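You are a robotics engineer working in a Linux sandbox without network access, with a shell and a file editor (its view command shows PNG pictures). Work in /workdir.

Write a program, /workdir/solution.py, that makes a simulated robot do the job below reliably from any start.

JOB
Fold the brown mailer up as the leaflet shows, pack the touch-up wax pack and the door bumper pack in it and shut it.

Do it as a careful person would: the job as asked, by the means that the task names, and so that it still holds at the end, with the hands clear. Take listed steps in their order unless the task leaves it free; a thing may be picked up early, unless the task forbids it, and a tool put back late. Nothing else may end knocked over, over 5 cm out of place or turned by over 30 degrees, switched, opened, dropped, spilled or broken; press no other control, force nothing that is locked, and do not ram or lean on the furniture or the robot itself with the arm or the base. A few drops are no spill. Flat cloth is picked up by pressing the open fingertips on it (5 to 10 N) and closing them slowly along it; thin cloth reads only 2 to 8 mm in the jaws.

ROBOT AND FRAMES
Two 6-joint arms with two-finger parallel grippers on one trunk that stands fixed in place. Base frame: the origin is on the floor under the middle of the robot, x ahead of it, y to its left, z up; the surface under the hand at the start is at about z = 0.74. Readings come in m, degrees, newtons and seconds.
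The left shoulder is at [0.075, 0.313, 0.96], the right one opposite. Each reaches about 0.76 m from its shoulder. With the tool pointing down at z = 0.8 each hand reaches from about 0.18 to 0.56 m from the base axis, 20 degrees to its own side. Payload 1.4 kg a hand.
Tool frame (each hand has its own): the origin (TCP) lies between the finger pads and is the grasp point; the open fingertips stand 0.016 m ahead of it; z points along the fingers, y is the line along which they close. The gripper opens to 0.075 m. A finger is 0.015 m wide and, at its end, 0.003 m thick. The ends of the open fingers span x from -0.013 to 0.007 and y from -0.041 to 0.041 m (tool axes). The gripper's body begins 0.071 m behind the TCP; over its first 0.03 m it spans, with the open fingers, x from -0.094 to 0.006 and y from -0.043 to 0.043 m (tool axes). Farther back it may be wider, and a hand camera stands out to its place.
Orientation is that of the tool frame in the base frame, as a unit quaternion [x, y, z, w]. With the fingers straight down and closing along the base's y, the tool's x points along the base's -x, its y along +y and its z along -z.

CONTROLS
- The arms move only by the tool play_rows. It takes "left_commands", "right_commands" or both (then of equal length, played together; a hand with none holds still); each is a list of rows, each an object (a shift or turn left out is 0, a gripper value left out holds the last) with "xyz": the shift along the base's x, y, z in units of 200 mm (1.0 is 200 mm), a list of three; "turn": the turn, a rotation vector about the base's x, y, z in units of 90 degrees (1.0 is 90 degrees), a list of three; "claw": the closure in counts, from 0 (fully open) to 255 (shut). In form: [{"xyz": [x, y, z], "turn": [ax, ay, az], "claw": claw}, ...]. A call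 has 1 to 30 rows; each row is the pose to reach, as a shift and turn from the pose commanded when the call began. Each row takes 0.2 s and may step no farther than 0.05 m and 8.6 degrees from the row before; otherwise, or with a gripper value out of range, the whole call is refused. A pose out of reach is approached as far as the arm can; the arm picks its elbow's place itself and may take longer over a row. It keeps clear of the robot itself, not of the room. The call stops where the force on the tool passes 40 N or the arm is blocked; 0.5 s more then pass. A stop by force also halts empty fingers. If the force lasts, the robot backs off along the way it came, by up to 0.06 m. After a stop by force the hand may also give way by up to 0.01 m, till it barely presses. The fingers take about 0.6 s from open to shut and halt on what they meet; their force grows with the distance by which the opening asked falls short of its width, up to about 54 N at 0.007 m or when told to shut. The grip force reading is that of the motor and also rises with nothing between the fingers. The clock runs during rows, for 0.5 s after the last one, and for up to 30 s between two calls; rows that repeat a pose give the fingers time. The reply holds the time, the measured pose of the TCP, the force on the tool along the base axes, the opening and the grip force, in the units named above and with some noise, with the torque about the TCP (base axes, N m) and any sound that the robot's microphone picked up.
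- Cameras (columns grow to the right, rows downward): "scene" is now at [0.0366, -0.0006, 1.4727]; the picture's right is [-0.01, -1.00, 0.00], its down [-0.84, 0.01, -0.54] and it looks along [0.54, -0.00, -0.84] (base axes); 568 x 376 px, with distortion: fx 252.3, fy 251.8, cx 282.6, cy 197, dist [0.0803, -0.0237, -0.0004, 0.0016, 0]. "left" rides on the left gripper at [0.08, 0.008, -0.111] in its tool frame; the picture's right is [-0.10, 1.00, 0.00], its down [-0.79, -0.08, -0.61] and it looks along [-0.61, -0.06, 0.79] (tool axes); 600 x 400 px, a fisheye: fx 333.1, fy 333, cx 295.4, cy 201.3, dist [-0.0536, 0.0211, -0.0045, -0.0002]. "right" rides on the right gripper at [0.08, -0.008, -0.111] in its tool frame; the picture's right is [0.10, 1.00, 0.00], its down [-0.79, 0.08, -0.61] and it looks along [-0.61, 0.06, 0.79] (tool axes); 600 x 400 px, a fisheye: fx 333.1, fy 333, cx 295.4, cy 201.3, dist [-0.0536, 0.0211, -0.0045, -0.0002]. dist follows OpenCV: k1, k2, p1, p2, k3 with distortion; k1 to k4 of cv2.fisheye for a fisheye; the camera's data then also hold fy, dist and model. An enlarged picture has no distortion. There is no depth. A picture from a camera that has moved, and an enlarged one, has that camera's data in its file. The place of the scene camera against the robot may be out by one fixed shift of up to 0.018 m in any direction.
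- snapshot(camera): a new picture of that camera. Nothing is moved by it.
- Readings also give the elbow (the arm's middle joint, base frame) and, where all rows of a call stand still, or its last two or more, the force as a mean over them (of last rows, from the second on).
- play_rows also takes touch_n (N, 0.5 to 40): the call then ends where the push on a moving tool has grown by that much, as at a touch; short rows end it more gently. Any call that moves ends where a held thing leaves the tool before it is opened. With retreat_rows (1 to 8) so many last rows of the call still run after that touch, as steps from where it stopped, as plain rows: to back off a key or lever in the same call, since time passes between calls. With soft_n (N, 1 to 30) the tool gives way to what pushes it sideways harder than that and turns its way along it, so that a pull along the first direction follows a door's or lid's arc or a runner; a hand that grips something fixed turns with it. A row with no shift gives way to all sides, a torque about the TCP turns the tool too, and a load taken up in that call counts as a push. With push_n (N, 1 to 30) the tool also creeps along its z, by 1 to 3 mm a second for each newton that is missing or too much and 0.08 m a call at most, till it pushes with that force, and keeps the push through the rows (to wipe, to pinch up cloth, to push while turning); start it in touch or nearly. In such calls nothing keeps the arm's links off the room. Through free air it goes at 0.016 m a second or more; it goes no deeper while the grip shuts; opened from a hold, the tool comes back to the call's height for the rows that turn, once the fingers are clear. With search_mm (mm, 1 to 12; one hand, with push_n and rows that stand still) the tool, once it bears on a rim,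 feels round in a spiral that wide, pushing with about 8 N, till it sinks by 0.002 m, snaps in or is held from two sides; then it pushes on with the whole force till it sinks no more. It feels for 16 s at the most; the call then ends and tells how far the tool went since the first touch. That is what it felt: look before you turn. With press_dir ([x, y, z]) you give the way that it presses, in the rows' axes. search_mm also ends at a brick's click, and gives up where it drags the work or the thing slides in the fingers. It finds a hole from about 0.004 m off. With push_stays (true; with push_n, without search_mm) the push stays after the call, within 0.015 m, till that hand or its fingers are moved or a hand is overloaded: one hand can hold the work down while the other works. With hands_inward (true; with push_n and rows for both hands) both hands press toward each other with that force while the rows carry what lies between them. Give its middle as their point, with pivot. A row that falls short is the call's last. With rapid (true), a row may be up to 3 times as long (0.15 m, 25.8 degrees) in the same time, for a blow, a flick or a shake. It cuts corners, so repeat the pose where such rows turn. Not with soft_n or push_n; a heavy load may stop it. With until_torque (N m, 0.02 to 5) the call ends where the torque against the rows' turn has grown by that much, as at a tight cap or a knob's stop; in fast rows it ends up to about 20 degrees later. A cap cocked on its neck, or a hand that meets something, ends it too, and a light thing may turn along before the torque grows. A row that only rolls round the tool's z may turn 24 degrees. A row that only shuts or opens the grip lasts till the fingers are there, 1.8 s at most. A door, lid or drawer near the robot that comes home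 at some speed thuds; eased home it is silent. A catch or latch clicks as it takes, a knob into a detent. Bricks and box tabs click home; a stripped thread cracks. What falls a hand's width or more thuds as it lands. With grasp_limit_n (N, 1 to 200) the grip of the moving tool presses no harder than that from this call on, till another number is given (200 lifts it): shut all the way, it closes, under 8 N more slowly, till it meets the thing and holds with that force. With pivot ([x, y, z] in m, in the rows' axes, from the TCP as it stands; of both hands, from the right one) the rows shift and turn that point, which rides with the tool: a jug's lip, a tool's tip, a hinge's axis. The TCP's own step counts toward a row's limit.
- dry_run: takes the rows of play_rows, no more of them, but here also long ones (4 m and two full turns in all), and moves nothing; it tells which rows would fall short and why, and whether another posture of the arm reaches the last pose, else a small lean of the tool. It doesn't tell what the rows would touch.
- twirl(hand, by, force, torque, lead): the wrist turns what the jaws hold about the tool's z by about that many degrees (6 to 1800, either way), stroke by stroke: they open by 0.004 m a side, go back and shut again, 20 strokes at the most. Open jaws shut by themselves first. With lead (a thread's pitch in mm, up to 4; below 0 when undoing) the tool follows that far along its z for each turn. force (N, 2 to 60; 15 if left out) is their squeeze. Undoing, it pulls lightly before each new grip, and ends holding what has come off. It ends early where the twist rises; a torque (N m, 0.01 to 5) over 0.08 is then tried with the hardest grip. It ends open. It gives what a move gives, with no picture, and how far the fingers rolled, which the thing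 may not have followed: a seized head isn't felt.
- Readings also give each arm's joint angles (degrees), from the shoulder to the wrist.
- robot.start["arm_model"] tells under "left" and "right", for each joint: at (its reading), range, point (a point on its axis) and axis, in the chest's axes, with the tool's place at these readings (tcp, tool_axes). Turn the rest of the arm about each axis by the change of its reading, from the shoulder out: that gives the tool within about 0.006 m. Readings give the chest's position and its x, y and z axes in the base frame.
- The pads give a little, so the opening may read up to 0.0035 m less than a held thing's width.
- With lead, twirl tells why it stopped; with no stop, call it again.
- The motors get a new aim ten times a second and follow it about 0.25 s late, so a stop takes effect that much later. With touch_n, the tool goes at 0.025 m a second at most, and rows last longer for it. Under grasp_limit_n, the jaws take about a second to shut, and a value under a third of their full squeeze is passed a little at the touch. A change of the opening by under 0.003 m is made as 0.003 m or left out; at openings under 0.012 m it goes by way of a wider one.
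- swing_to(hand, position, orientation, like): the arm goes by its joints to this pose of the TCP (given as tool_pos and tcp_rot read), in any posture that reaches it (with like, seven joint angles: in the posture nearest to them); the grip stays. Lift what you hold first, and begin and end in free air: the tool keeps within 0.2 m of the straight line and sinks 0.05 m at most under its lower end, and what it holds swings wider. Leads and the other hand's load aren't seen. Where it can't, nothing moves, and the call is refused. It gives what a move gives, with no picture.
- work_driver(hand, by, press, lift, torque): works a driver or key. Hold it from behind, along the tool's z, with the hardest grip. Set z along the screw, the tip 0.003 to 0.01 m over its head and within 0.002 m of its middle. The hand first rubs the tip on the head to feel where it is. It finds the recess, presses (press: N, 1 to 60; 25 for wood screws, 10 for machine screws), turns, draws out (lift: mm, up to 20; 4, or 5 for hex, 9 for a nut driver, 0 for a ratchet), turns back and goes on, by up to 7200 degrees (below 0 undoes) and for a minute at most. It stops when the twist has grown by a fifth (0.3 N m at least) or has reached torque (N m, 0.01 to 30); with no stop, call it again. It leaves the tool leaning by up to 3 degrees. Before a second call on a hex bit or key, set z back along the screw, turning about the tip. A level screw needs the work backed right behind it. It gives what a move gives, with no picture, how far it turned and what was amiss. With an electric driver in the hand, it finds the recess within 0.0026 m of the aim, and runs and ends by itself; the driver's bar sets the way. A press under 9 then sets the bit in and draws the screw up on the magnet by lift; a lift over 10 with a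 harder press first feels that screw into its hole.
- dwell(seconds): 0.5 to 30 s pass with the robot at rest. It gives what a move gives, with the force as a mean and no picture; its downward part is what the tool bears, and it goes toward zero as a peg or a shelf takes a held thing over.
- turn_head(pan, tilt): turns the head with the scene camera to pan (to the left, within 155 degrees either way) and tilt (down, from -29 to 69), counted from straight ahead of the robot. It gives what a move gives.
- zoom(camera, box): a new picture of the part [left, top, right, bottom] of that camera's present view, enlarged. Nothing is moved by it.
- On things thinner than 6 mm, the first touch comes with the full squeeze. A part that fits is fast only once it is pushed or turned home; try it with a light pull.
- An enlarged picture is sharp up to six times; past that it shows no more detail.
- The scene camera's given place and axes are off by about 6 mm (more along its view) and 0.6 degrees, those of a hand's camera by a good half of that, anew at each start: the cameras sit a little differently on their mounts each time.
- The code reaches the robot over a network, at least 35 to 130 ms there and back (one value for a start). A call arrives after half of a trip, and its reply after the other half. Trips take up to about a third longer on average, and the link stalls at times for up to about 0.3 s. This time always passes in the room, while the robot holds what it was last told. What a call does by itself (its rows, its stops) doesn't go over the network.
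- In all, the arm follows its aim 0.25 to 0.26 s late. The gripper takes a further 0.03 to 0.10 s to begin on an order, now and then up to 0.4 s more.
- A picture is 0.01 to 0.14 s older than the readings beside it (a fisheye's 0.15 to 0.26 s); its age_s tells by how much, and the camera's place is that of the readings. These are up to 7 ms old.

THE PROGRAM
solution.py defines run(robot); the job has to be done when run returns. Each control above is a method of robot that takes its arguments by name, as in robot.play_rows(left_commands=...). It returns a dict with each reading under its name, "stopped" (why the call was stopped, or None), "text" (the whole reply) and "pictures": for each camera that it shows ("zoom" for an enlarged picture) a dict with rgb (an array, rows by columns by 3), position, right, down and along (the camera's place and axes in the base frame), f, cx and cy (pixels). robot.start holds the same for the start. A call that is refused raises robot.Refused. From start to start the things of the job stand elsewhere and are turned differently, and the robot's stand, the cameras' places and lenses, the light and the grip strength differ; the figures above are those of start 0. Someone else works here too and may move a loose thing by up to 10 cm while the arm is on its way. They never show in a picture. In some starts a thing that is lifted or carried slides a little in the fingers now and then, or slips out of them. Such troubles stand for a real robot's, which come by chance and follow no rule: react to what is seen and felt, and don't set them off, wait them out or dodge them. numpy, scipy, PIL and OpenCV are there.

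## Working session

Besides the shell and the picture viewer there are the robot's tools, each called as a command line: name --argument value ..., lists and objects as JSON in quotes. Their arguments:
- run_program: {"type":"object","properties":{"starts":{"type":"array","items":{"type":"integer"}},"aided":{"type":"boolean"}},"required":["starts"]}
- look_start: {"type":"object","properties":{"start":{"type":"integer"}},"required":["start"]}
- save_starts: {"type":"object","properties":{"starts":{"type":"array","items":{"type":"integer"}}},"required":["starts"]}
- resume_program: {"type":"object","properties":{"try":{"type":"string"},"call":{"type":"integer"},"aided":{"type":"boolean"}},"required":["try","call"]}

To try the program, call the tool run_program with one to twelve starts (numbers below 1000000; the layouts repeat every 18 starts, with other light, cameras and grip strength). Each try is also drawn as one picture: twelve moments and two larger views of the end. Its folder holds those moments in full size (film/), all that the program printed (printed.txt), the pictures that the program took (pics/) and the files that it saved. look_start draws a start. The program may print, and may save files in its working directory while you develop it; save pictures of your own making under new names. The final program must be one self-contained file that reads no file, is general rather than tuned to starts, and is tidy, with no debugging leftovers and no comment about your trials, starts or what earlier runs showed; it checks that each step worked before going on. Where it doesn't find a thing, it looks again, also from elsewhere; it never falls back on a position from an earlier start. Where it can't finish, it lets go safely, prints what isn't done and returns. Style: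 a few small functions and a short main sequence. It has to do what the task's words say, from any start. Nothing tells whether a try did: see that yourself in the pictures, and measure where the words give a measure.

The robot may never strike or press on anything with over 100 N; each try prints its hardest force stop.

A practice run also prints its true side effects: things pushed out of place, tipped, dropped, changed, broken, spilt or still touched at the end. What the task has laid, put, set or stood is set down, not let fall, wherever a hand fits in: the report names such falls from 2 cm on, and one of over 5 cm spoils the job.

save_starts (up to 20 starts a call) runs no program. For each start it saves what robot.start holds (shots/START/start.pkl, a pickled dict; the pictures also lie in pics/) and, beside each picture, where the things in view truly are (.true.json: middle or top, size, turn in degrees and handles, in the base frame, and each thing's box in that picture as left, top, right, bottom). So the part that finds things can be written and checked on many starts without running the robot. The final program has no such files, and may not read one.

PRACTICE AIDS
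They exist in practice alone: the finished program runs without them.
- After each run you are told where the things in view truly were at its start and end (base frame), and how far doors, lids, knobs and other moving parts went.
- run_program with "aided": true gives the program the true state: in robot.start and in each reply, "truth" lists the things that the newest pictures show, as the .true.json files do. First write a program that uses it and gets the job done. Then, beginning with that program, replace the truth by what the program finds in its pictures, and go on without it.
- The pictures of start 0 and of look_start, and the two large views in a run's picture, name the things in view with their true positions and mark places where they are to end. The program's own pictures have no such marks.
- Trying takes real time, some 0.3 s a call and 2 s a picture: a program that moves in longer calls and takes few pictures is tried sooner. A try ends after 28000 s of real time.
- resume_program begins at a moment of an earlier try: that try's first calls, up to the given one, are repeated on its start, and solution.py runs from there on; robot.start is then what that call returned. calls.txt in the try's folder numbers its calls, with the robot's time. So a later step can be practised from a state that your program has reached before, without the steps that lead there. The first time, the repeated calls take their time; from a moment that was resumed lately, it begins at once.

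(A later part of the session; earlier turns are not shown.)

```bash
cd /workdir && cat src/c_arm.py src/d_calib.py
```

```text
# ---------------------------------------------------------------- arms

Goal = namedtuple("Goal", "tip axes force jaws", defaults=(np.zeros(3), None))
JOINTS = [0, 1, 3, 4, 5, 6]
TIP = 16.0
OPEN = 75.0
DOWN = spin(0, 180, 0)
STIFFNESS = np.radians([80, 80, 80, 10, 10, 10])
FRICTION = np.array([0.27, 0.65, 0.53, 0.42, 0.42, 0.38])
FLEX = np.array([0.12, 0.12, 0.15, 0.3, 0.5, 0.5])


class Arm:
    """An arm's joints: what they read, how far that is off, and what to command so that the fingertips arrive."""

    def __init__(self, side, start):
        model, chest = start["arm_model"][side], np.array(start["chest axes"]).T
        self.side, self.sign = side, SIDES[side]
        self.home, self.limits = np.array(model["at"])[JOINTS], np.array(model["range"])[JOINTS]
        self.pivots = (np.array(model["point"])[JOINTS] @ chest.T + start["chest position"]) * 1e3
        self.shafts = unit(np.array(model["axis"])[JOINTS] @ chest.T)
        self.axes = Rotation.from_matrix(chest @ np.array(model["tool_axes"]).T).as_matrix()
        self.tip = (chest @ model["tcp"] + start["chest position"]) * 1e3 + TIP * self.axes[:, 2]
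        self.offsets, self.friction, self.joints = np.zeros(6), FRICTION, self.home
        self.read(start)
        self.restart()

    def read(self, reply):
        self.read_axes = Rotation.from_quat(reply[f"{self.side}_tcp_rot"]).as_matrix()
        self.read_tip = np.array(reply[f"{self.side}_tool_pos"]) * 1e3 + TIP * self.read_axes[:, 2]
        self.joints = self.solve(self.read_tip, self.read_axes, np.array(reply[f"{self.side}_joint angles"])[JOINTS])
        self.width, self.squeeze = reply[f"{self.side}_grip_width"] * 1e3, reply[f"{self.side}_gripper_force"]

    def restart(self):
        """Takes the place where the arm stands as the one that it was sent to."""
        self.command, self.aim, self.drift = Goal(self.read_tip, self.read_axes), self.joints, np.zeros(6)
        self.goal = Goal(*self.true_pose())

    def chain(self, joints):
        """Fingertip, tool axes, and each joint's pivot and shaft."""
        turn, shift, pivots, shafts = np.eye(3), np.zeros(3), [], []
        for pivot, shaft, angle in zip(self.pivots, self.shafts, joints - self.home):
            pivots.append(turn @ pivot + shift)
            shafts.append(turn @ shaft)
            turn = turn @ spin(*shaft * angle)
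            shift = pivots[-1] - turn @ pivot
        return turn @ self.tip + shift, turn @ self.axes, np.array(pivots), np.array(shafts)

    def solve(self, tip, axes, joints):
        for _ in range(60):
            at, turned, pivots, shafts = self.chain(joints)
            miss = np.r_[tip - at, 4 * turn_between(turned, axes)]
            if np.linalg.norm(miss) < 0.02:
                break
            slopes = np.vstack([np.radians(np.cross(shafts, at - pivots)).T, 4 * shafts.T])
            step = np.linalg.solve(slopes.T @ slopes + 0.01 * np.eye(6), slopes.T @ miss)
            joints = joints + step * min(1, 15 / abs(step).max())
            joints[2] = max(joints[2], 28)
        return joints

    def torques(self, joints, force):
        """The joint torques (N m) that carry the arm's weight, and those that push the fingertip with a force."""
        tip, axes, pivots, shafts = self.chain(joints)
        centres = [pivots[0], *(pivots[1:4] + pivots[2:5]) / 2, pivots[5], tip + axes @ (-30, 0, -116)]
        weights = np.array([0, 9.8, 9.8, 3.9, 3.9, 7.8])
        moments = [weights[k:] @ (centres[k:] - pivots[k]) for k in range(6)]
        return ((shafts * np.cross(moments, (0, 0, 1))).sum(1) / 1e3,
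                (shafts * np.cross(tip - pivots, force)).sum(1) / 1e3)

    def bend(self, joints):
        """By how much the true joint angles exceed those that are read."""
        return self.offsets - FLEX * self.torques(joints, np.zeros(3))[0]

    def true_pose(self, joints=None):
        joints = self.joints if joints is None else joints
        return self.chain(joints + self.bend(joints))[:2]

    def lead(self, goal):
        """The pose to command for a goal: ahead of it by the joints' friction and by the give under the force."""
        bend = self.bend(self.aim)
        aim = self.solve(goal.tip, goal.axes, self.aim + bend) - bend
        self.drift = np.clip(self.drift + (aim - self.aim) / 0.1, -1, 1)
        self.aim, self.goal = aim, goal
        ahead = aim + self.drift * self.friction + self.torques(aim, goal.force)[1] / STIFFNESS
        return Goal(*self.chain(ahead)[:2], jaws=goal.jaws)

    def rows(self, commands):
        """The rows of one call that leads through the commanded poses."""
        (tip, axes, *_), self.command = self.command, commands[-1]
        rows = []
        for command in commands:
            shift = command.tip - tip - TIP * (command.axes - axes)[:, 2]
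            rows.append({"xyz": (shift / 200).tolist(), "turn": (turn_between(axes, command.axes) / 90).tolist()})
            if command.jaws is not None:
                rows[-1]["claw"] = int(round(255 * (1 - command.jaws / OPEN)))
        return rows


def between(start, end, count):
    """Evenly spaced goals after start, up to end."""
    turn = turn_between(start.axes, end.axes)
    opening = end.jaws if start.jaws is None else start.jaws
    return [Goal(start.tip + part * (end.tip - start.tip), spin(*part * turn) @ start.axes,
                 start.force + part * (end.force - start.force),
                 None if end.jaws is None else opening + part * (end.jaws - opening))
            for part in np.arange(1, count + 1) / count]


def in_step(routes, pace, swing):
    """Goals along the arms' routes, as many for each, at most pace (mm) and swing (degrees) apart."""
    def rows_needed(start, end):
        way = np.linalg.norm(end.tip - start.tip) + 2 * np.linalg.norm(end.force - start.force)
        return int(np.ceil(max(1, way / pace, np.linalg.norm(turn_between(start.axes, end.axes)) / swing)))
    paths = {arm: [] for arm in routes}
    for leg in range(1, max(map(len, routes.values()))):
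        ends = {arm: (route[min(leg, len(route)) - 1], route[min(leg, len(route) - 1)]) for arm, route in routes.items()}
        count = max(rows_needed(*pair) for pair in ends.values())
        for arm, pair in ends.items():
            paths[arm] += between(*pair, count)
    return paths


class Rig:
    """The robot, its two arms and what is known of the mailer."""

    def __init__(self, robot):
        self.robot = robot
        self.arms = self.left, self.right = Arm("left", robot.start), Arm("right", robot.start)
        self.shape, self.clicks = {}, 0

    def call(self, name, **arguments):
        reply = getattr(self.robot, name)(**arguments)
        self.clicks += reply["text"].count("click")
        for arm in self.arms:
            if f"{arm.side}_tool_pos" in reply:
                arm.read(reply)
        return reply

    def move(self, routes, pace=30, **options):
        """Leads each arm through its goals; arms move together, goal by goal."""
        paths = in_step({arm: [arm.goal, *route] for arm, route in routes.items()}, pace, min(5.5, pace / 2))
        paths = {arm: [*map(arm.lead, path)] for arm, path in paths.items()}
        while any(paths.values()):
            paths = in_step({arm: [arm.command, *path] for arm, path in paths.items()}, 45, 8)
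            reply = self.call("play_rows", **{f"{arm.side}_commands": arm.rows(path[:30]) for arm, path in paths.items()}, **options)
            stop = re.search(r"row (\d+).*left the tool", reply["stopped"] or "")
            if stop:
                for arm in routes:
                    arm.command = Goal(arm.read_tip, arm.read_axes)
            elif reply["stopped"] or "out of reach" in reply["text"]:
                for arm in routes:
                    arm.restart()
                raise Trouble(f"a move was cut short ({reply['stopped'] or 'out of reach'})")
            paths = {arm: path[int(stop[1]) - 1 if stop else 30:] for arm, path in paths.items()}

    def goal(self, tip, axes, force=(0, 0, 0), jaws=0):
        """A goal given in the mailer's frame."""
        yaw = spin(0, 0, self.shape["yaw"])
        return Goal(yaw @ tip + (self.shape["x"], self.shape["y"], TABLE), yaw @ axes, yaw @ force, jaws)

    def other(self, arm):
        return self.right if arm is self.left else self.left

    def place_of(self, arm):
        """Where an arm's fingertips are in the mailer's frame."""
        tip = arm.true_pose()[0]
        return (tip - (self.shape["x"], self.shape["y"], TABLE)) @ spin(0, 0, self.shape["yaw"])


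def posture(arm, lean=0, pitch=0, turn=0, roll=0):
    """Tool axes: the wrist pitched toward the robot, leaned out to its own side and then swung to the front.

    The gripper's bulky side faces away from the robot; a roll of 90 turns it toward the other arm.
    """
    return (spin(0, 0, arm.sign * turn) @ spin(-arm.sign * lean, 0, 0) @ spin(0, -pitch, 0) @ DOWN
            @ spin(0, 0, arm.sign * roll))


# ---------------------------------------------------------------- finding the mailer, and the hands against it

TABLE_CORNER, TABLE_CELL = np.array([60.0, -560.0]), 2.0
FINGER = np.array([(6.5, 23.5, -52), (6.5, 12, -25), (6.5, 5.7, -8), (6.5, 3.8, 6), (6, 2.3, 15), (6, -0.25, 15),
                   (-5.3, -0.25, 15), (-12.4, -0.25, 8), (-26, -0.25, -11), (-38, -0.25, -31)])


def scene_view(rig, points, margin=25):
    """An enlarged picture around the points, with the scene camera's known error taken out."""
    pixels = rig.overview.project(np.array(points, float))
    middle, size = (pixels.max(0) + pixels.min(0)) / 2, np.ptp(pixels, axis=0) + margin
    whole = np.array(rig.overview.colours.shape[1::-1])
    size = whole * min(1, max(size / whole))
    corner = np.clip(middle - size / 2, 0, whole - size)
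    view = View(rig.call("zoom", camera="scene", box=[*map(int, corner), *map(int, corner + size)])["pictures"]["zoom"])
    view.camera = rig.overview.camera
    return view


def top_view(view, height=0):
    """The picture laid out on a level over the table: rows along x, columns along y."""
    cells = np.moveaxis(np.mgrid[:380, :560], 0, -1) * TABLE_CELL + TABLE_CORNER
    pixels = view.project(np.dstack([cells, np.full(cells.shape[:2], TABLE + height)]))
    return view.sample(pixels), view.shows(pixels)


def band_pass(image):
    return cv2.GaussianBlur(image, (0, 0), 1.2) - cv2.GaussianBlur(image, (0, 0), 5)


def blank_guesses(view):
    """Shapes at which a drawing of the blank, darker than the table and creased, matches the picture."""
    colours, shown = top_view(view)
    warmth = cv2.blur(colours[..., 0] - colours[..., 2], (3, 3))
    brown = cv2.erode(np.uint8(shown & (warmth > 0.55 * np.median(warmth[shown]))), np.ones((9, 9)))
    image = cv2.copyMakeBorder(np.tanh(band_pass(colours.mean(-1)) / 0.02) * brown, *[160] * 4, cv2.BORDER_CONSTANT)
    guesses = []
    for yaw in range(-180, 180, 3):
        drawing = np.zeros((321, 321), np.float32)
        for panel in PANELS.values():
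            corners = np.int32(16 * (160 + panel.outline @ spin(0, 0, yaw)[1::-1, :2].T / TABLE_CELL))
            cv2.fillPoly(drawing, [corners], -1, shift=4)
            cv2.polylines(drawing, [corners], True, -2, shift=4)
        _, score, _, cell = cv2.minMaxLoc(cv2.matchTemplate(image, band_pass(drawing), cv2.TM_CCORR))
        guesses.append((score, *TABLE_CORNER + TABLE_CELL * np.array(cell[::-1]), yaw))
    return [dict(x=x, y=y, yaw=yaw) for _, x, y, yaw in sorted(guesses, reverse=True)]


def shape_model(view, shape, names):
    def model(values):
        return placed_marks({**shape, **dict(zip(names, values))}, view.camera.origin), view.camera
    return model, np.array([shape.get(name, 0) for name in names], float)


def fit_pose(view, shape, spread=(6, 6, 2)):
    """The shape with its place on the table fitted to the picture, and the share of its marks that show."""
    names = "x", "y", "yaw"
    model, values = shape_model(view, shape, names)
    fit = refine(view, model, search(view, model, values, np.array(spread), 50), spread)
    return {**shape, **dict(zip(names, fit.values))}, fit.support.mean()


def finger_marks():
    """The outline of the open fingers as the hand's camera sees it, in tool axes from the fingertips."""
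    rows = []
    for sign in 1, -1:
        outline = (FINGER + (0, OPEN / 2, -TIP)) * (1, sign, 1)
        for a, b in zip(outline, outline[1:]):
            rows += [(a + part * (b - a), (b - a) / 7, sign * unit(np.cross(a - (80, 0, -127), b - a)), EDGE)
                     for part in (0.2, 0.5, 0.8)]
    return Marks(*map(np.array, zip(*rows)))


def find_mount(arm, views):
    """Where a hand's camera truly sits, in tool axes from the fingertips, by the fingers in its pictures."""
    mean = View({**views[-1].picture, "rgb": np.mean([view.picture["rgb"] for view in views], 0)})
    told = Camera((mean.camera.origin - arm.read_tip) @ arm.read_axes, arm.read_axes.T @ mean.camera.axes)
    marks, spread = finger_marks(), np.repeat([3.5, 0.35], 3)

    def model(change):
        return marks, shifted(told, change, told.origin)
    rough = search(mean, model, np.zeros(6), spread, 40, finger_evidence)
    return model(refine(mean, model, rough, spread, finger_evidence, (3, 2, 2, 1.5)).values)[1]


def sighting(rig, arm, joints, view, mount, wide):
    """What a hand's picture tells: its pose error, how sure that is, and how the unknowns would explain it."""
    tip, axes, pivots, shafts = arm.chain(joints + arm.bend(joints))
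    camera = Camera(tip + axes @ mount.origin, axes @ mount.axes)
    marks = placed_marks(rig.shape, camera.origin)

    def model(change):
        return marks, shifted(camera, change, tip)
    change = np.zeros(6)
    for spread, reach in [((9, 3.2), 80), ((3, 1.2), 30)] if wide else []:
        change = search(view, model, change, np.repeat(spread, 3), reach)
    fit = refine(view, model, change, np.repeat([8, 4], 3), tolerances=(4, 3, 2, 2))
    sureness = np.linalg.inv(2 * np.linalg.inv(fit.information) + np.diag(np.repeat([0.4, 0.08], 3) ** 2))
    slopes, first = np.zeros((6, 21)), 3 + 9 * rig.arms.index(arm)
    slopes[:2, :2] = -np.eye(2)
    slopes[:, 2] = [*np.radians([tip[1] - rig.shape["y"], rig.shape["x"] - tip[0]]), 0, 0, 0, -1]
    slopes[:, first:first + 6] = np.hstack([np.radians(np.cross(shafts, tip - pivots)), shafts]).T
    slopes[3:, first + 6:first + 9] = axes
    return fit.values, sureness, slopes


def fit_hands(rig, shots, mounts):
    """Fits the mailer's place, the joints' offsets and the cameras' tilts to the pictures; the share that agree."""
    prior = np.diag(1 / np.array([12, 12, 1] + 2 * [1, 2.5, 2.5, 2.5, 2, 2, 0.3, 0.3, 0.3]) ** 2)
    total = np.zeros(21)
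    for wide in True, False, False:
        errors, sureness, slopes = map(np.array, zip(*(sighting(rig, *shot, mounts[shot[0]], wide) for shot in shots)))
        trust = np.ones(len(shots))
        for scale in 400, 200, 100, 50, 30, 30, 30:
            weighted = np.einsum("n,nij,nik->njk", trust, slopes, sureness)
            step = np.linalg.solve(prior + (weighted @ slopes).sum(0), np.einsum("njk,nk", weighted, errors) - prior @ total)
            misses = errors - slopes @ step
            trust = 1 / (1 + (np.einsum("ni,nij,nj->n", misses, sureness, misses) / scale) ** 2)
        total += step
        rig.shape.update({name: rig.shape[name] + change for name, change in zip(("x", "y", "yaw"), step)})
        for arm, change in zip(rig.arms, step[3:].reshape(2, 9)):
            arm.offsets = arm.offsets + change[:6]
            mounts[arm] = shifted(mounts[arm], np.r_[0, 0, 0, change[6:]], np.zeros(3))
    return trust


def park(rig, *arms):
    rig.move({arm: [Goal(np.array([270, arm.sign * 420, 950.0]), DOWN)] for arm in arms or rig.arms})


def take_shots(rig, arm):
    """Pictures of the blank from the postures in which the hand will work."""
    shots = []
    for x, y, height, lean, pitch, turn in ((380, 150, 110, 10, 0, 0), (430, 170, 80, 45, 0, 0), (340, 200, 90, 40, 0, 20),
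                                            (340, 90, 80, 20, 0, 30), (330, 20, 100, 0, 10, 30), (410, 0, 80, 25, 0, 0),
                                            (440, 80, 120, 45, 15, 10), (370, 110, 75, 0, 20, -10),
                                            (400, 130, 90, 0, 40, -90), (310, 50, 80, -15, 25, -90)):
        tip = np.array([x, arm.sign * y, TABLE + height])
        rig.move({arm: [Goal(tip, posture(arm, lean, pitch, turn), jaws=OPEN)]})
        shots.append((arm, arm.joints, View(rig.call("snapshot", camera=arm.side)["pictures"][arm.side])))
    return shots, find_mount(arm, [view for _, _, view in shots])


def find_blank(rig):
    rig.overview = View(rig.call("snapshot", camera="scene")["pictures"]["scene"])
    guesses = blank_guesses(scene_view(rig, [(x, y, TABLE) for x in (150, 740) for y in (-330, 330)], 0))
    view = scene_view(rig, placed_marks(guesses[0], rig.overview.camera.origin).points)
    rig.shape, support = fit_pose(view, guesses[0])
    return view, support


def calibrate(rig):
    park(rig)
    rig.call("turn_head", pan=0, tilt=62)
    view, support = find_blank(rig)
    shots, mounts = [], {}
    for arm in rig.arms:
        more, mounts[arm] = take_shots(rig, arm)
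        shots += more
        park(rig, arm)
    trust = fit_hands(rig, shots, mounts)
    marks, pivot = placed_marks(rig.shape, view.camera.origin), np.array([rig.shape["x"], rig.shape["y"], TABLE])

    def model(change):
        return marks, shifted(view.camera, change, pivot)
    spread = np.repeat([15, 0.8], 3)
    fit = refine(view, model, search(view, model, np.zeros(6), spread, 60), spread)
    rig.overview.camera = model(fit.values)[1]
    for arm in rig.arms:
        arm.goal, arm.mount = Goal(*arm.true_pose(arm.aim)), mounts[arm]
    return support, trust, fit, shots, mounts
```

```bash
cd /workdir && cat src/e_steps.py src/f_fold.py
```

```text
# ---------------------------------------------------------------- moving and holding the mailer

def on_table(shape, point):
    return spin(0, 0, shape["yaw"]) @ point + (shape["x"], shape["y"], TABLE)


def sliding_spots(rig, target):
    """A spot on the card for each hand: far apart, and in easy reach before and after the slide."""
    def strain(arm, spot):
        places = [on_table(shape, spot) for shape in (rig.shape, target)]
        return max(max(0, 280 - x, np.hypot(x - 75, arm.sign * y - 305) - 500, -arm.sign * y) for x, y, _ in places)
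    spots = [(0, 195), (0, 125), (30, 125)] + [(-88, 118), (88, 118), (185, 108)] * (rig.shape.get("back wall", 0) < 10)
    pairs = [(np.array([*a, CARD]), np.array([b[0], -b[1], CARD])) for a in spots for b in spots]
    best = max(pairs, key=lambda pair: np.linalg.norm(pair[0] - pair[1]) - 5 * sum(map(strain, rig.arms, pair)))
    return dict(zip(rig.arms, best))


def slide(rig, **target):
    """Presses a fingertip on either side of the mailer and slides it to the target x, y and yaw."""
    start, target = rig.shape, {**rig.shape, **target}
    stages = [{name: start[name] + part * (target[name] - start[name]) for name in ("x", "y", "yaw")}
              for part in np.linspace(0, 1, 7)]
    routes = {}
    for arm, spot in sliding_spots(rig, target).items():
        tips, axes = [on_table(stage, spot) for stage in stages], posture(arm, 15, 0, -10)
        pulls = 4 * unit(np.gradient(tips, axis=0)) + (0, 0, -8)
        routes[arm] = [Goal(tips[0] + (0, 0, rise), axes, jaws=0) for rise in (70, 10)]
        routes[arm] += [Goal(tip, axes, pull) for tip, pull in zip(tips[:1] + tips, [np.array([0, 0, -8]), *pulls])]
    rig.move({arm: route[:1] for arm, route in routes.items()})
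    rig.move({arm: route[1:] for arm, route in routes.items()}, 7)
    rig.shape = target
    let_go(rig, *rig.arms)
    park(rig)


def let_go(rig, *arms, lift=90):
    """Eases the fingertips' push off where they stand, opens them if they pinch, and draws them back."""
    def route(arm):
        tip, axes, jaws = arm.true_pose()[0], arm.goal.axes, 30 * (arm.width > 5)
        return [Goal(tip, axes, -5 * UP), *[Goal(tip + 2 * UP, axes, jaws=jaws)] * 3, Goal(tip - lift * axes[:, 2], axes)]
    rig.move({arm: route(arm) for arm in arms}, 12)


def hold(rig, arm, spot, axes, force=(0, 0, -20)):
    """Presses the card to the table with a fingertip."""
    rig.move({arm: [rig.goal((*spot, 110), axes)]})
    rig.move({arm: [rig.goal((*spot, 12), axes), *(rig.goal((*spot, CARD), axes, push) for push in (0 * UP, -8 * UP, force))]}, 10)


def on_flap(rig, name, angle, reach, along, behind=0):
    """In the mailer's frame: the point so far from a flap's crease, along it and behind it, with the flap at an angle."""
    _, hinge, outward, _ = PANELS[name]
    axes, origin = panel_frames({**rig.shape, name: angle, "x": 0, "y": 0, "yaw": 0})[name]
    return origin + axes @ (hinge + reach * outward + along * abs(outward[[1, 0, 2]]) - behind * UP) - TABLE * UP


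def pad_goal(rig, point, axes, toward, force=(0, 0, 0), jaws=40):
    """A goal that puts one finger's end at a point, with the other finger toward the given side of it."""
    return rig.goal(point + axes[:, 1] * np.sign(axes[:, 1] @ toward) * jaws / 2, axes, force, abs(jaws))


def pry(rig, arm, name, width, along, axes, force, rise):
    """Lifts a flat flap's edge by the friction of a finger's pad till it stays ajar, then gets the pad under it."""
    inward, edge = -PANELS[name].outward, on_flap(rig, name, 0, width, along, CARD / 2)

    def pad(point, push=(0, 0, 0)):
        return pad_goal(rig, point, axes, inward, push)

    def missed():
        return (arm.true_pose()[0] - arm.goal.tip) @ spin(0, 0, rig.shape["yaw"])

    def landing(push):
        return [pad(edge - 9 * inward + 10 * UP), pad(edge - 9 * inward, -2.5 * UP), pad(edge, push * inward - 2.5 * UP)]

    def lifted(angle):
        radial, rising = cos(angle) * inward - sin(angle) * UP, sin(angle) * inward + cos(angle) * UP
        return pad(edge + width * (inward - radial) + give * radial, force * (radial + min(0.5, angle / 30) * rising))
    rig.move({arm: [pad(edge - 12 * inward + 70 * UP)]})
    rig.move({arm: [pad(edge - 12 * inward + 12 * UP), pad(edge - 12 * inward - 4 * UP, -4 * UP)]}, 6)
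    edge[2] += missed()[2] - 4
    log('pry', name, 'table', edge[2], missed())
    rig.move({arm: landing(force)}, 6)
    start, give = rig.place_of(arm), missed() @ inward
    log('  miss', missed())
    for arc in (3, 10, 20), (28,), (36,), (44,), (52,):
        rig.move({arm: [*map(lifted, arc)]}, 4)
        log('  ', arc[-1], rig.place_of(arm) - start)
        if rig.place_of(arm)[2] - start[2] > rise:
            break
    rig.call("dwell", seconds=4); show(rig, arm, 'pry')
    rig.move({arm: [pad(edge - 10 * inward + 20 * UP), *landing(2)]}, 6)
    show(rig, arm, 'bite')


def push_goal(rig, name, angle, reach, along, behind, axes, force, jaws=0):
    """A goal that pushes a flap shut: with the closed fingers, or with the pad of the trailing one if they are open."""
    point, beyond = (on_flap(rig, name, angle, reach, along, depth) for depth in (behind, behind - 1))
    return pad_goal(rig, point, axes, -PANELS[name].outward, force * (beyond - point), jaws)


def rim_goal(rig, name, angle, width, along, axes, force, overlap=16):
    """A goal that pushes a flap shut with the pad of one open finger, which reaches so far past the flap's edge."""
    edge, face, beyond = (on_flap(rig, name, angle, width - back, along, depth) for back, depth in ((0, 1.5), (overlap, 1.5), (0, 0.5)))
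    point = edge + overlap * axes[:, 2] if axes[:, 2] @ (beyond - edge) < 0 else face
    point[2] = max(point[2], 4)
    return pad_goal(rig, point, axes, -PANELS[name].outward, force * (beyond - edge), 26)


def push_along(rig, arm, route, force, most):
    """Follows goals whose forces are of unit size, pushing as hard as it takes; the holding hand braces against it."""
    holder, held = rig.other(arm), rig.other(arm).goal
    for goal in route:
        brace = held._replace(force=held.force - 0.6 * force * goal.force * (1, 1, 0))
        rig.move({arm: [goal._replace(force=force * goal.force)], holder: [brace]}, 8)
        force = np.clip(force + (goal.tip - arm.true_pose()[0]) @ goal.force / 4 + most / 20, 0, most)
        show(rig, arm, 'f%.1f' % force)
    return held


def overbend(rig, arm, route, force, most):
    """Follows a route that folds a flap well past square, waits for the crease to take a set, and eases back."""
    held = push_along(rig, arm, route, force, most)
    rig.call("dwell", seconds=8); peek(rig, 'bent', (0, 0, 50), 220)
    back = [goal._replace(force=0 * UP) for goal in route[-2:len(route) // 3:-1]]
    rig.move({arm: back, rig.other(arm): [held]}, 10)


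def draw_back(rig, arm, distance=80):
    """Draws the fingers back along their length."""
    rig.move({arm: [arm.goal._replace(tip=arm.goal.tip - distance * arm.goal.axes[:, 2], force=0 * UP)]}, 15)


def enter(rig, arm, goal, distance=80):
    """Brings the fingers to a goal along their length."""
    rig.move({arm: [goal._replace(tip=goal.tip - distance * goal.axes[:, 2], force=0 * UP)]})
    rig.move({arm: [goal]}, 12)


def hold_floor(rig, arm):
    hold(rig, arm, (-20, arm.sign * 33), posture(arm, 14, 8), -18 * UP)


def wall_grip(rig, arm, height, press=0, jaws=0):
    """A goal with the fingers on either side of a side wall."""
    return rig.goal((0, arm.sign * 90, height), posture(arm, 0, 33), press * np.array([0.2, 0, -1]), jaws)


def hold_wall(rig, arm):
    enter(rig, arm, wall_grip(rig, arm, 30, jaws=35))
    rig.move({arm: [wall_grip(rig, arm, 30, press) for press in (0, 0, 0, 0, 0, 16)]}, 8, grasp_limit_n=40)


def hold_side_flap(rig, arm, u):
    hold(rig, arm, (u, arm.sign * 138), posture(arm, 39, -4), -18 * UP)


# ---------------------------------------------------------------- folding the box

def lift_lid(rig):
    """Takes the flat lid by its right wing and lifts it till the back wall stays ajar."""
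    left, right, wing = *rig.arms, "right lid wing"

    def grip(angle, jaws=0, force=0):
        rig.shape["back wall"] = angle
        axes = spin(0, -angle, 0) @ posture(right, 38, 15 - 0.55 * angle)
        return rig.goal(on_flap(rig, wing, 52, 24, 172), axes, force * np.array([-sin(angle), 0, cos(angle)]), jaws)
    hold(rig, left, (175, 55), posture(left, 10, 15), (0, -2, -17))
    pry(rig, right, wing, 53.4, 190, posture(right, 10, 20), 7, 23)
    arc = [push_goal(rig, wing, angle, reach, along, CARD / 2, posture(right, lean, 18), 2.5, 40)
           for angle, reach, along, lean in ((5, 45, 190, 10), (20, 45, 190, 10), (35, 42, 188, 14), (50, 36, 182, 24))]
    rig.move({right: [*arc, grip(0, 12), *[grip(0)] * 4]}, 6, grasp_limit_n=15); show(rig, right, 'pinch'); peek(rig, 'pinch', (90, -60, 50), 170)
    let_go(rig, left)
    hold(rig, left, (-35, 62), posture(left, 38, roll=90), -13 * UP)
    rig.move({right: [grip(angle, 0, 2) for angle in range(12, 97, 12)]}, 8)
    rig.call("dwell", seconds=5); show(rig, right, 'lifted'); peek(rig, 'lifted', (90, -60, 50), 170)
    rig.move({right: [grip(80), grip(65), grip(58), grip(58, 30)]}, 8, grasp_limit_n=200)
    draw_back(rig, right)
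    let_go(rig, left)


def bend_back_wall(rig):
    """Gets behind the lid and pushes the back wall over."""
    left, right, ajar = *rig.arms, rig.shape["back wall"]

    def behind(angle, gap, lean, v=-52, force=1):
        return push_goal(rig, "back wall", angle, 102, v, gap, posture(right, lean, 4), force)
    hold_side_flap(rig, left, -15)
    beside = behind(ajar, 55, 55, -175, 0)
    rig.move({right: [beside._replace(tip=beside.tip + (0, -20, 60)), beside]})
    rig.move({right: [behind(ajar, 55, 55, force=0)]}, 15); show(rig, right, 'under'); peek(rig, 'under', (90, -60, 50), 170)
    route = [behind(*stage) for stage in ((52, 28, 55), (70, 15, 55), (90, 7, 52), (110, 4, 45), (125, 3, 40), (135, 3, 35), (144, 3, 30))
             if stage[0] > ajar]
    overbend(rig, right, route, 1, 3)
    rig.move({right: [behind(70, 20, 55, force=0)]}, 10)
    draw_back(rig, right)
    let_go(rig, left)


def crack_front_wall(rig):
    """Holds the front wall flat and tips the rest up by the left wing, till the crease between them stays ajar."""
    left, right, wing = *rig.arms, "left lid wing"
    crease, back = on_flap(rig, "front wall", 0, 0, 0), rig.shape["back wall"]

    def grip(tilt, jaws=0, force=0):
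        rig.shape["back wall"] = back - 0.36 * tilt
        tipped, arm = spin(0, -tilt, 0), on_flap(rig, wing, 0, 26, 182) - crease
        axes = tipped @ spin(0, 90 - rig.shape["back wall"], 0) @ posture(left, 48, roll=90)
        return rig.goal(crease + tipped @ arm, axes, force * tipped @ unit(np.cross(arm, (0, 1, 0))), jaws)
    hold(rig, right, (-90, -25), posture(right, 44, 0, 30, 115), -15 * UP)
    enter(rig, left, grip(0, 55))
    rig.move({left: [grip(0)] * 5}, grasp_limit_n=15); show(rig, left, 'pinch'); peek(rig, 'pinch', (0, 0, 80), 220)
    rig.move({left: [grip(tilt, 0, 1.5) for tilt in range(10, 51, 10)]}, 8)
    rig.call("dwell", seconds=6); show(rig, left, 'tipped'); peek(rig, 'tipped', (0, 0, 80), 220)
    rig.move({left: [grip(38), grip(27)]}, 8)
    let_go(rig, right)
    draw_back(rig, right, 60); peek(rig, 'free', (0, 0, 80), 220)
    rig.move({left: [grip(15), grip(0), grip(0, 40)]}, 8, grasp_limit_n=200)
    draw_back(rig, left)


def bend_front_wall(rig):
    left, right, ajar = *rig.arms, rig.shape["front wall"]

    def behind(angle, force=1):
        return rim_goal(rig, "front wall", angle, 62.4, 20, posture(right, -33 + angle / 12, 37, -90), force)
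    hold(rig, left, (22, 64), posture(left, 45, 0, 3, 92), -22 * UP)
    under = behind(ajar - 4, 0)
    rig.move({right: [under._replace(tip=under.tip + (-12, 0, 80))]})
    rig.move({right: [under._replace(tip=under.tip + (-12, 0, 0)), under]}, 10)
    overbend(rig, right, [behind(angle) for angle in range(35, 146, 11) if angle > ajar], 2, 8)
    draw_back(rig, right)
    let_go(rig, left)


def fold_ears(rig, arm):
    """Folds the ears on an arm's side in, while the other arm holds the side flap across from them."""
    hold_side_flap(rig, rig.other(arm), -8)
    for end, along, axes in ("back", 72, posture(arm, 52, 0, 25, 130)), ("front", -71, posture(arm, 47, roll=90)):
        ear = f"{arm.side} {end} ear"
        if rig.shape.get(ear, 0) < 76:
            route = [push_goal(rig, ear, angle, 42, along, 4, axes, 1)
                     for angle in np.r_[np.linspace(rig.shape.get(ear, 0) - 20, 70, 5), 90, 110, 130, 146]]
            enter(rig, arm, route[0]._replace(force=0 * UP), 60)
            overbend(rig, arm, route[1:], 0.5, 3)
            draw_back(rig, arm)
    let_go(rig, rig.other(arm))


def side_panels(arm):
    return [f"{arm.side} {part}" for part in ("outer wall", "wall top", "inner wall")]


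def raise_side(rig, arm):
    """Pries the end of a side flap up and lifts it till the outer wall stays half up."""
    outer, top, inner = side_panels(arm)

    def rim(raised, curled, lean):
        rig.shape.update({outer: raised, top: curled / 2})
        return rim_goal(rig, inner, curled / 2, 60.6, 0, posture(arm, lean, 10), 1)
    (hold_floor if arm is rig.right else hold_wall)(rig, rig.other(arm))
    pry(rig, arm, top, 67.4, 0, posture(arm, 10, 10), 5, 38); peek(rig, 'pried', (0, arm.sign * 120, 30), 170)
    overbend(rig, arm, [rim(*stage) for stage in ((3, 22, 20), (15, 28, 30), (30, 33, 30), (45, 37, 30), (60, 40, 30), (75, 42, 30))], 1, 4)
    draw_back(rig, arm)
    let_go(rig, rig.other(arm))


def press_ears(rig, arm):
    """Presses both ears on an arm's side down by their top edges, which stands the front and back walls upright."""
    def on_ears(rise, force, **walls):
        rig.shape.update(walls)
        ears = [(f"{arm.side} {end} ear", along) for end, along in (("front", -108.5), ("back", 108.5))]
        front, back = (on_flap(rig, ear, rig.shape[ear], 40, along) for ear, along in ears)
        slant = np.degrees(np.arctan2(back[1] - front[1], back[0] - front[0]))
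        tip = (front + back) / 2 + (0, -8 * arm.sign, rise)
        return rig.goal(tip, spin(0, 0, np.clip(slant, -5, 5)) @ posture(arm, 25, 0, 0, -90), -force * UP, back[0] - front[0] - 3)
    rig.move({arm: [on_ears(70, 0)]})
    rig.move({arm: [on_ears(12, 0), on_ears(0, 3)]}, 8)
    rig.move({arm: [on_ears(0, 12, **{"front wall": 90, "back wall": 90})]}, 4)


def click_tabs(rig, arm, squeeze):
    """Pinches the double wall lightly and slides down it, which drags the tabs into their slots."""
    jaws = arm.goal.jaws
    for _ in range(3):
        show(rig, arm, 'pinch %.1f g%.1f' % (jaws, arm.squeeze))
        if abs(arm.squeeze - squeeze) > 2:
            jaws += (arm.squeeze - squeeze) / 9
            rig.move({arm: [arm.goal._replace(jaws=jaws)] * 4})
    for press in range(10, 23, 2):
        if not rig.clicks and rig.place_of(arm)[2] > 10:
            rig.move({arm: [wall_grip(rig, arm, rig.place_of(arm)[2], press, None)] * 3}, 8); show(rig, arm, 'slide %d' % press)


def roll_side(rig, arm):
    """Rolls the inner wall over with one finger while the other backs the outer wall."""
    outer, top, inner = side_panels(arm)
    holder, raised, curled = rig.other(arm), rig.shape[outer], rig.shape.get(top, 0) + rig.shape.get(inner, 0)

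    def behind(raised, curled, lean, jaws=60, reach=41, gap=3.5, force=1):
        rig.shape.update({outer: raised, top: curled / 2})
        return push_goal(rig, inner, curled / 2, reach, 0, gap, posture(arm, lean, 33), force, -jaws)
    (hold_floor if arm is rig.right else hold_wall)(rig, holder)
    enter(rig, arm, behind(raised, curled, 35, gap=18, force=0), 60)
    stages = (55, 35, 35), (70, 45, 32), (82, 56, 29), (88, 70, 26), (89, 86, 23)
    push_along(rig, arm, [behind(*stage) for stage in stages if stage[0] > raised], 1.5, 6); peek(rig, 'level', (0, arm.sign * 40, 60), 150)
    if arm is rig.right:
        let_go(rig, holder)
        press_ears(rig, holder); peek(rig, 'ears', (0, arm.sign * 40, 60), 150)
    route = [behind(90, curled, lean, jaws, 38, 2, 3) for curled, lean, jaws in ((100, 20, 52), (120, 10, 46), (140, 0, 37))]
    rig.move({arm: [goal._replace(force=goal.force * UP) for goal in route]}, 4, grasp_limit_n=200)
    rig.clicks = 0
    for squeeze in 11, 11, 9, 13:
        rig.move({arm: [behind(90, 156, -11, 32, 36, 2, 0)]}, 4); show(rig, arm, 'leaning g%.0f' % arm.squeeze); peek(rig, '', (0, arm.sign * 40, 60), 150)
        rig.move({arm: [behind(90, 170, -6, 17, 35, 2, 0), *[wall_grip(rig, arm, 32, 0, 7.5)] * 4]}, 2); show(rig, arm, 'upright g%.0f' % arm.squeeze); peek(rig, '', (0, arm.sign * 40, 60), 150)
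        if arm.width < 11.5:
            click_tabs(rig, arm, squeeze); peek(rig, '', (0, arm.sign * 40, 60), 150)
        let_go(rig, arm, lift=10)
        if rig.clicks:
            break
    draw_back(rig, arm, 100)
    let_go(rig, holder)
```

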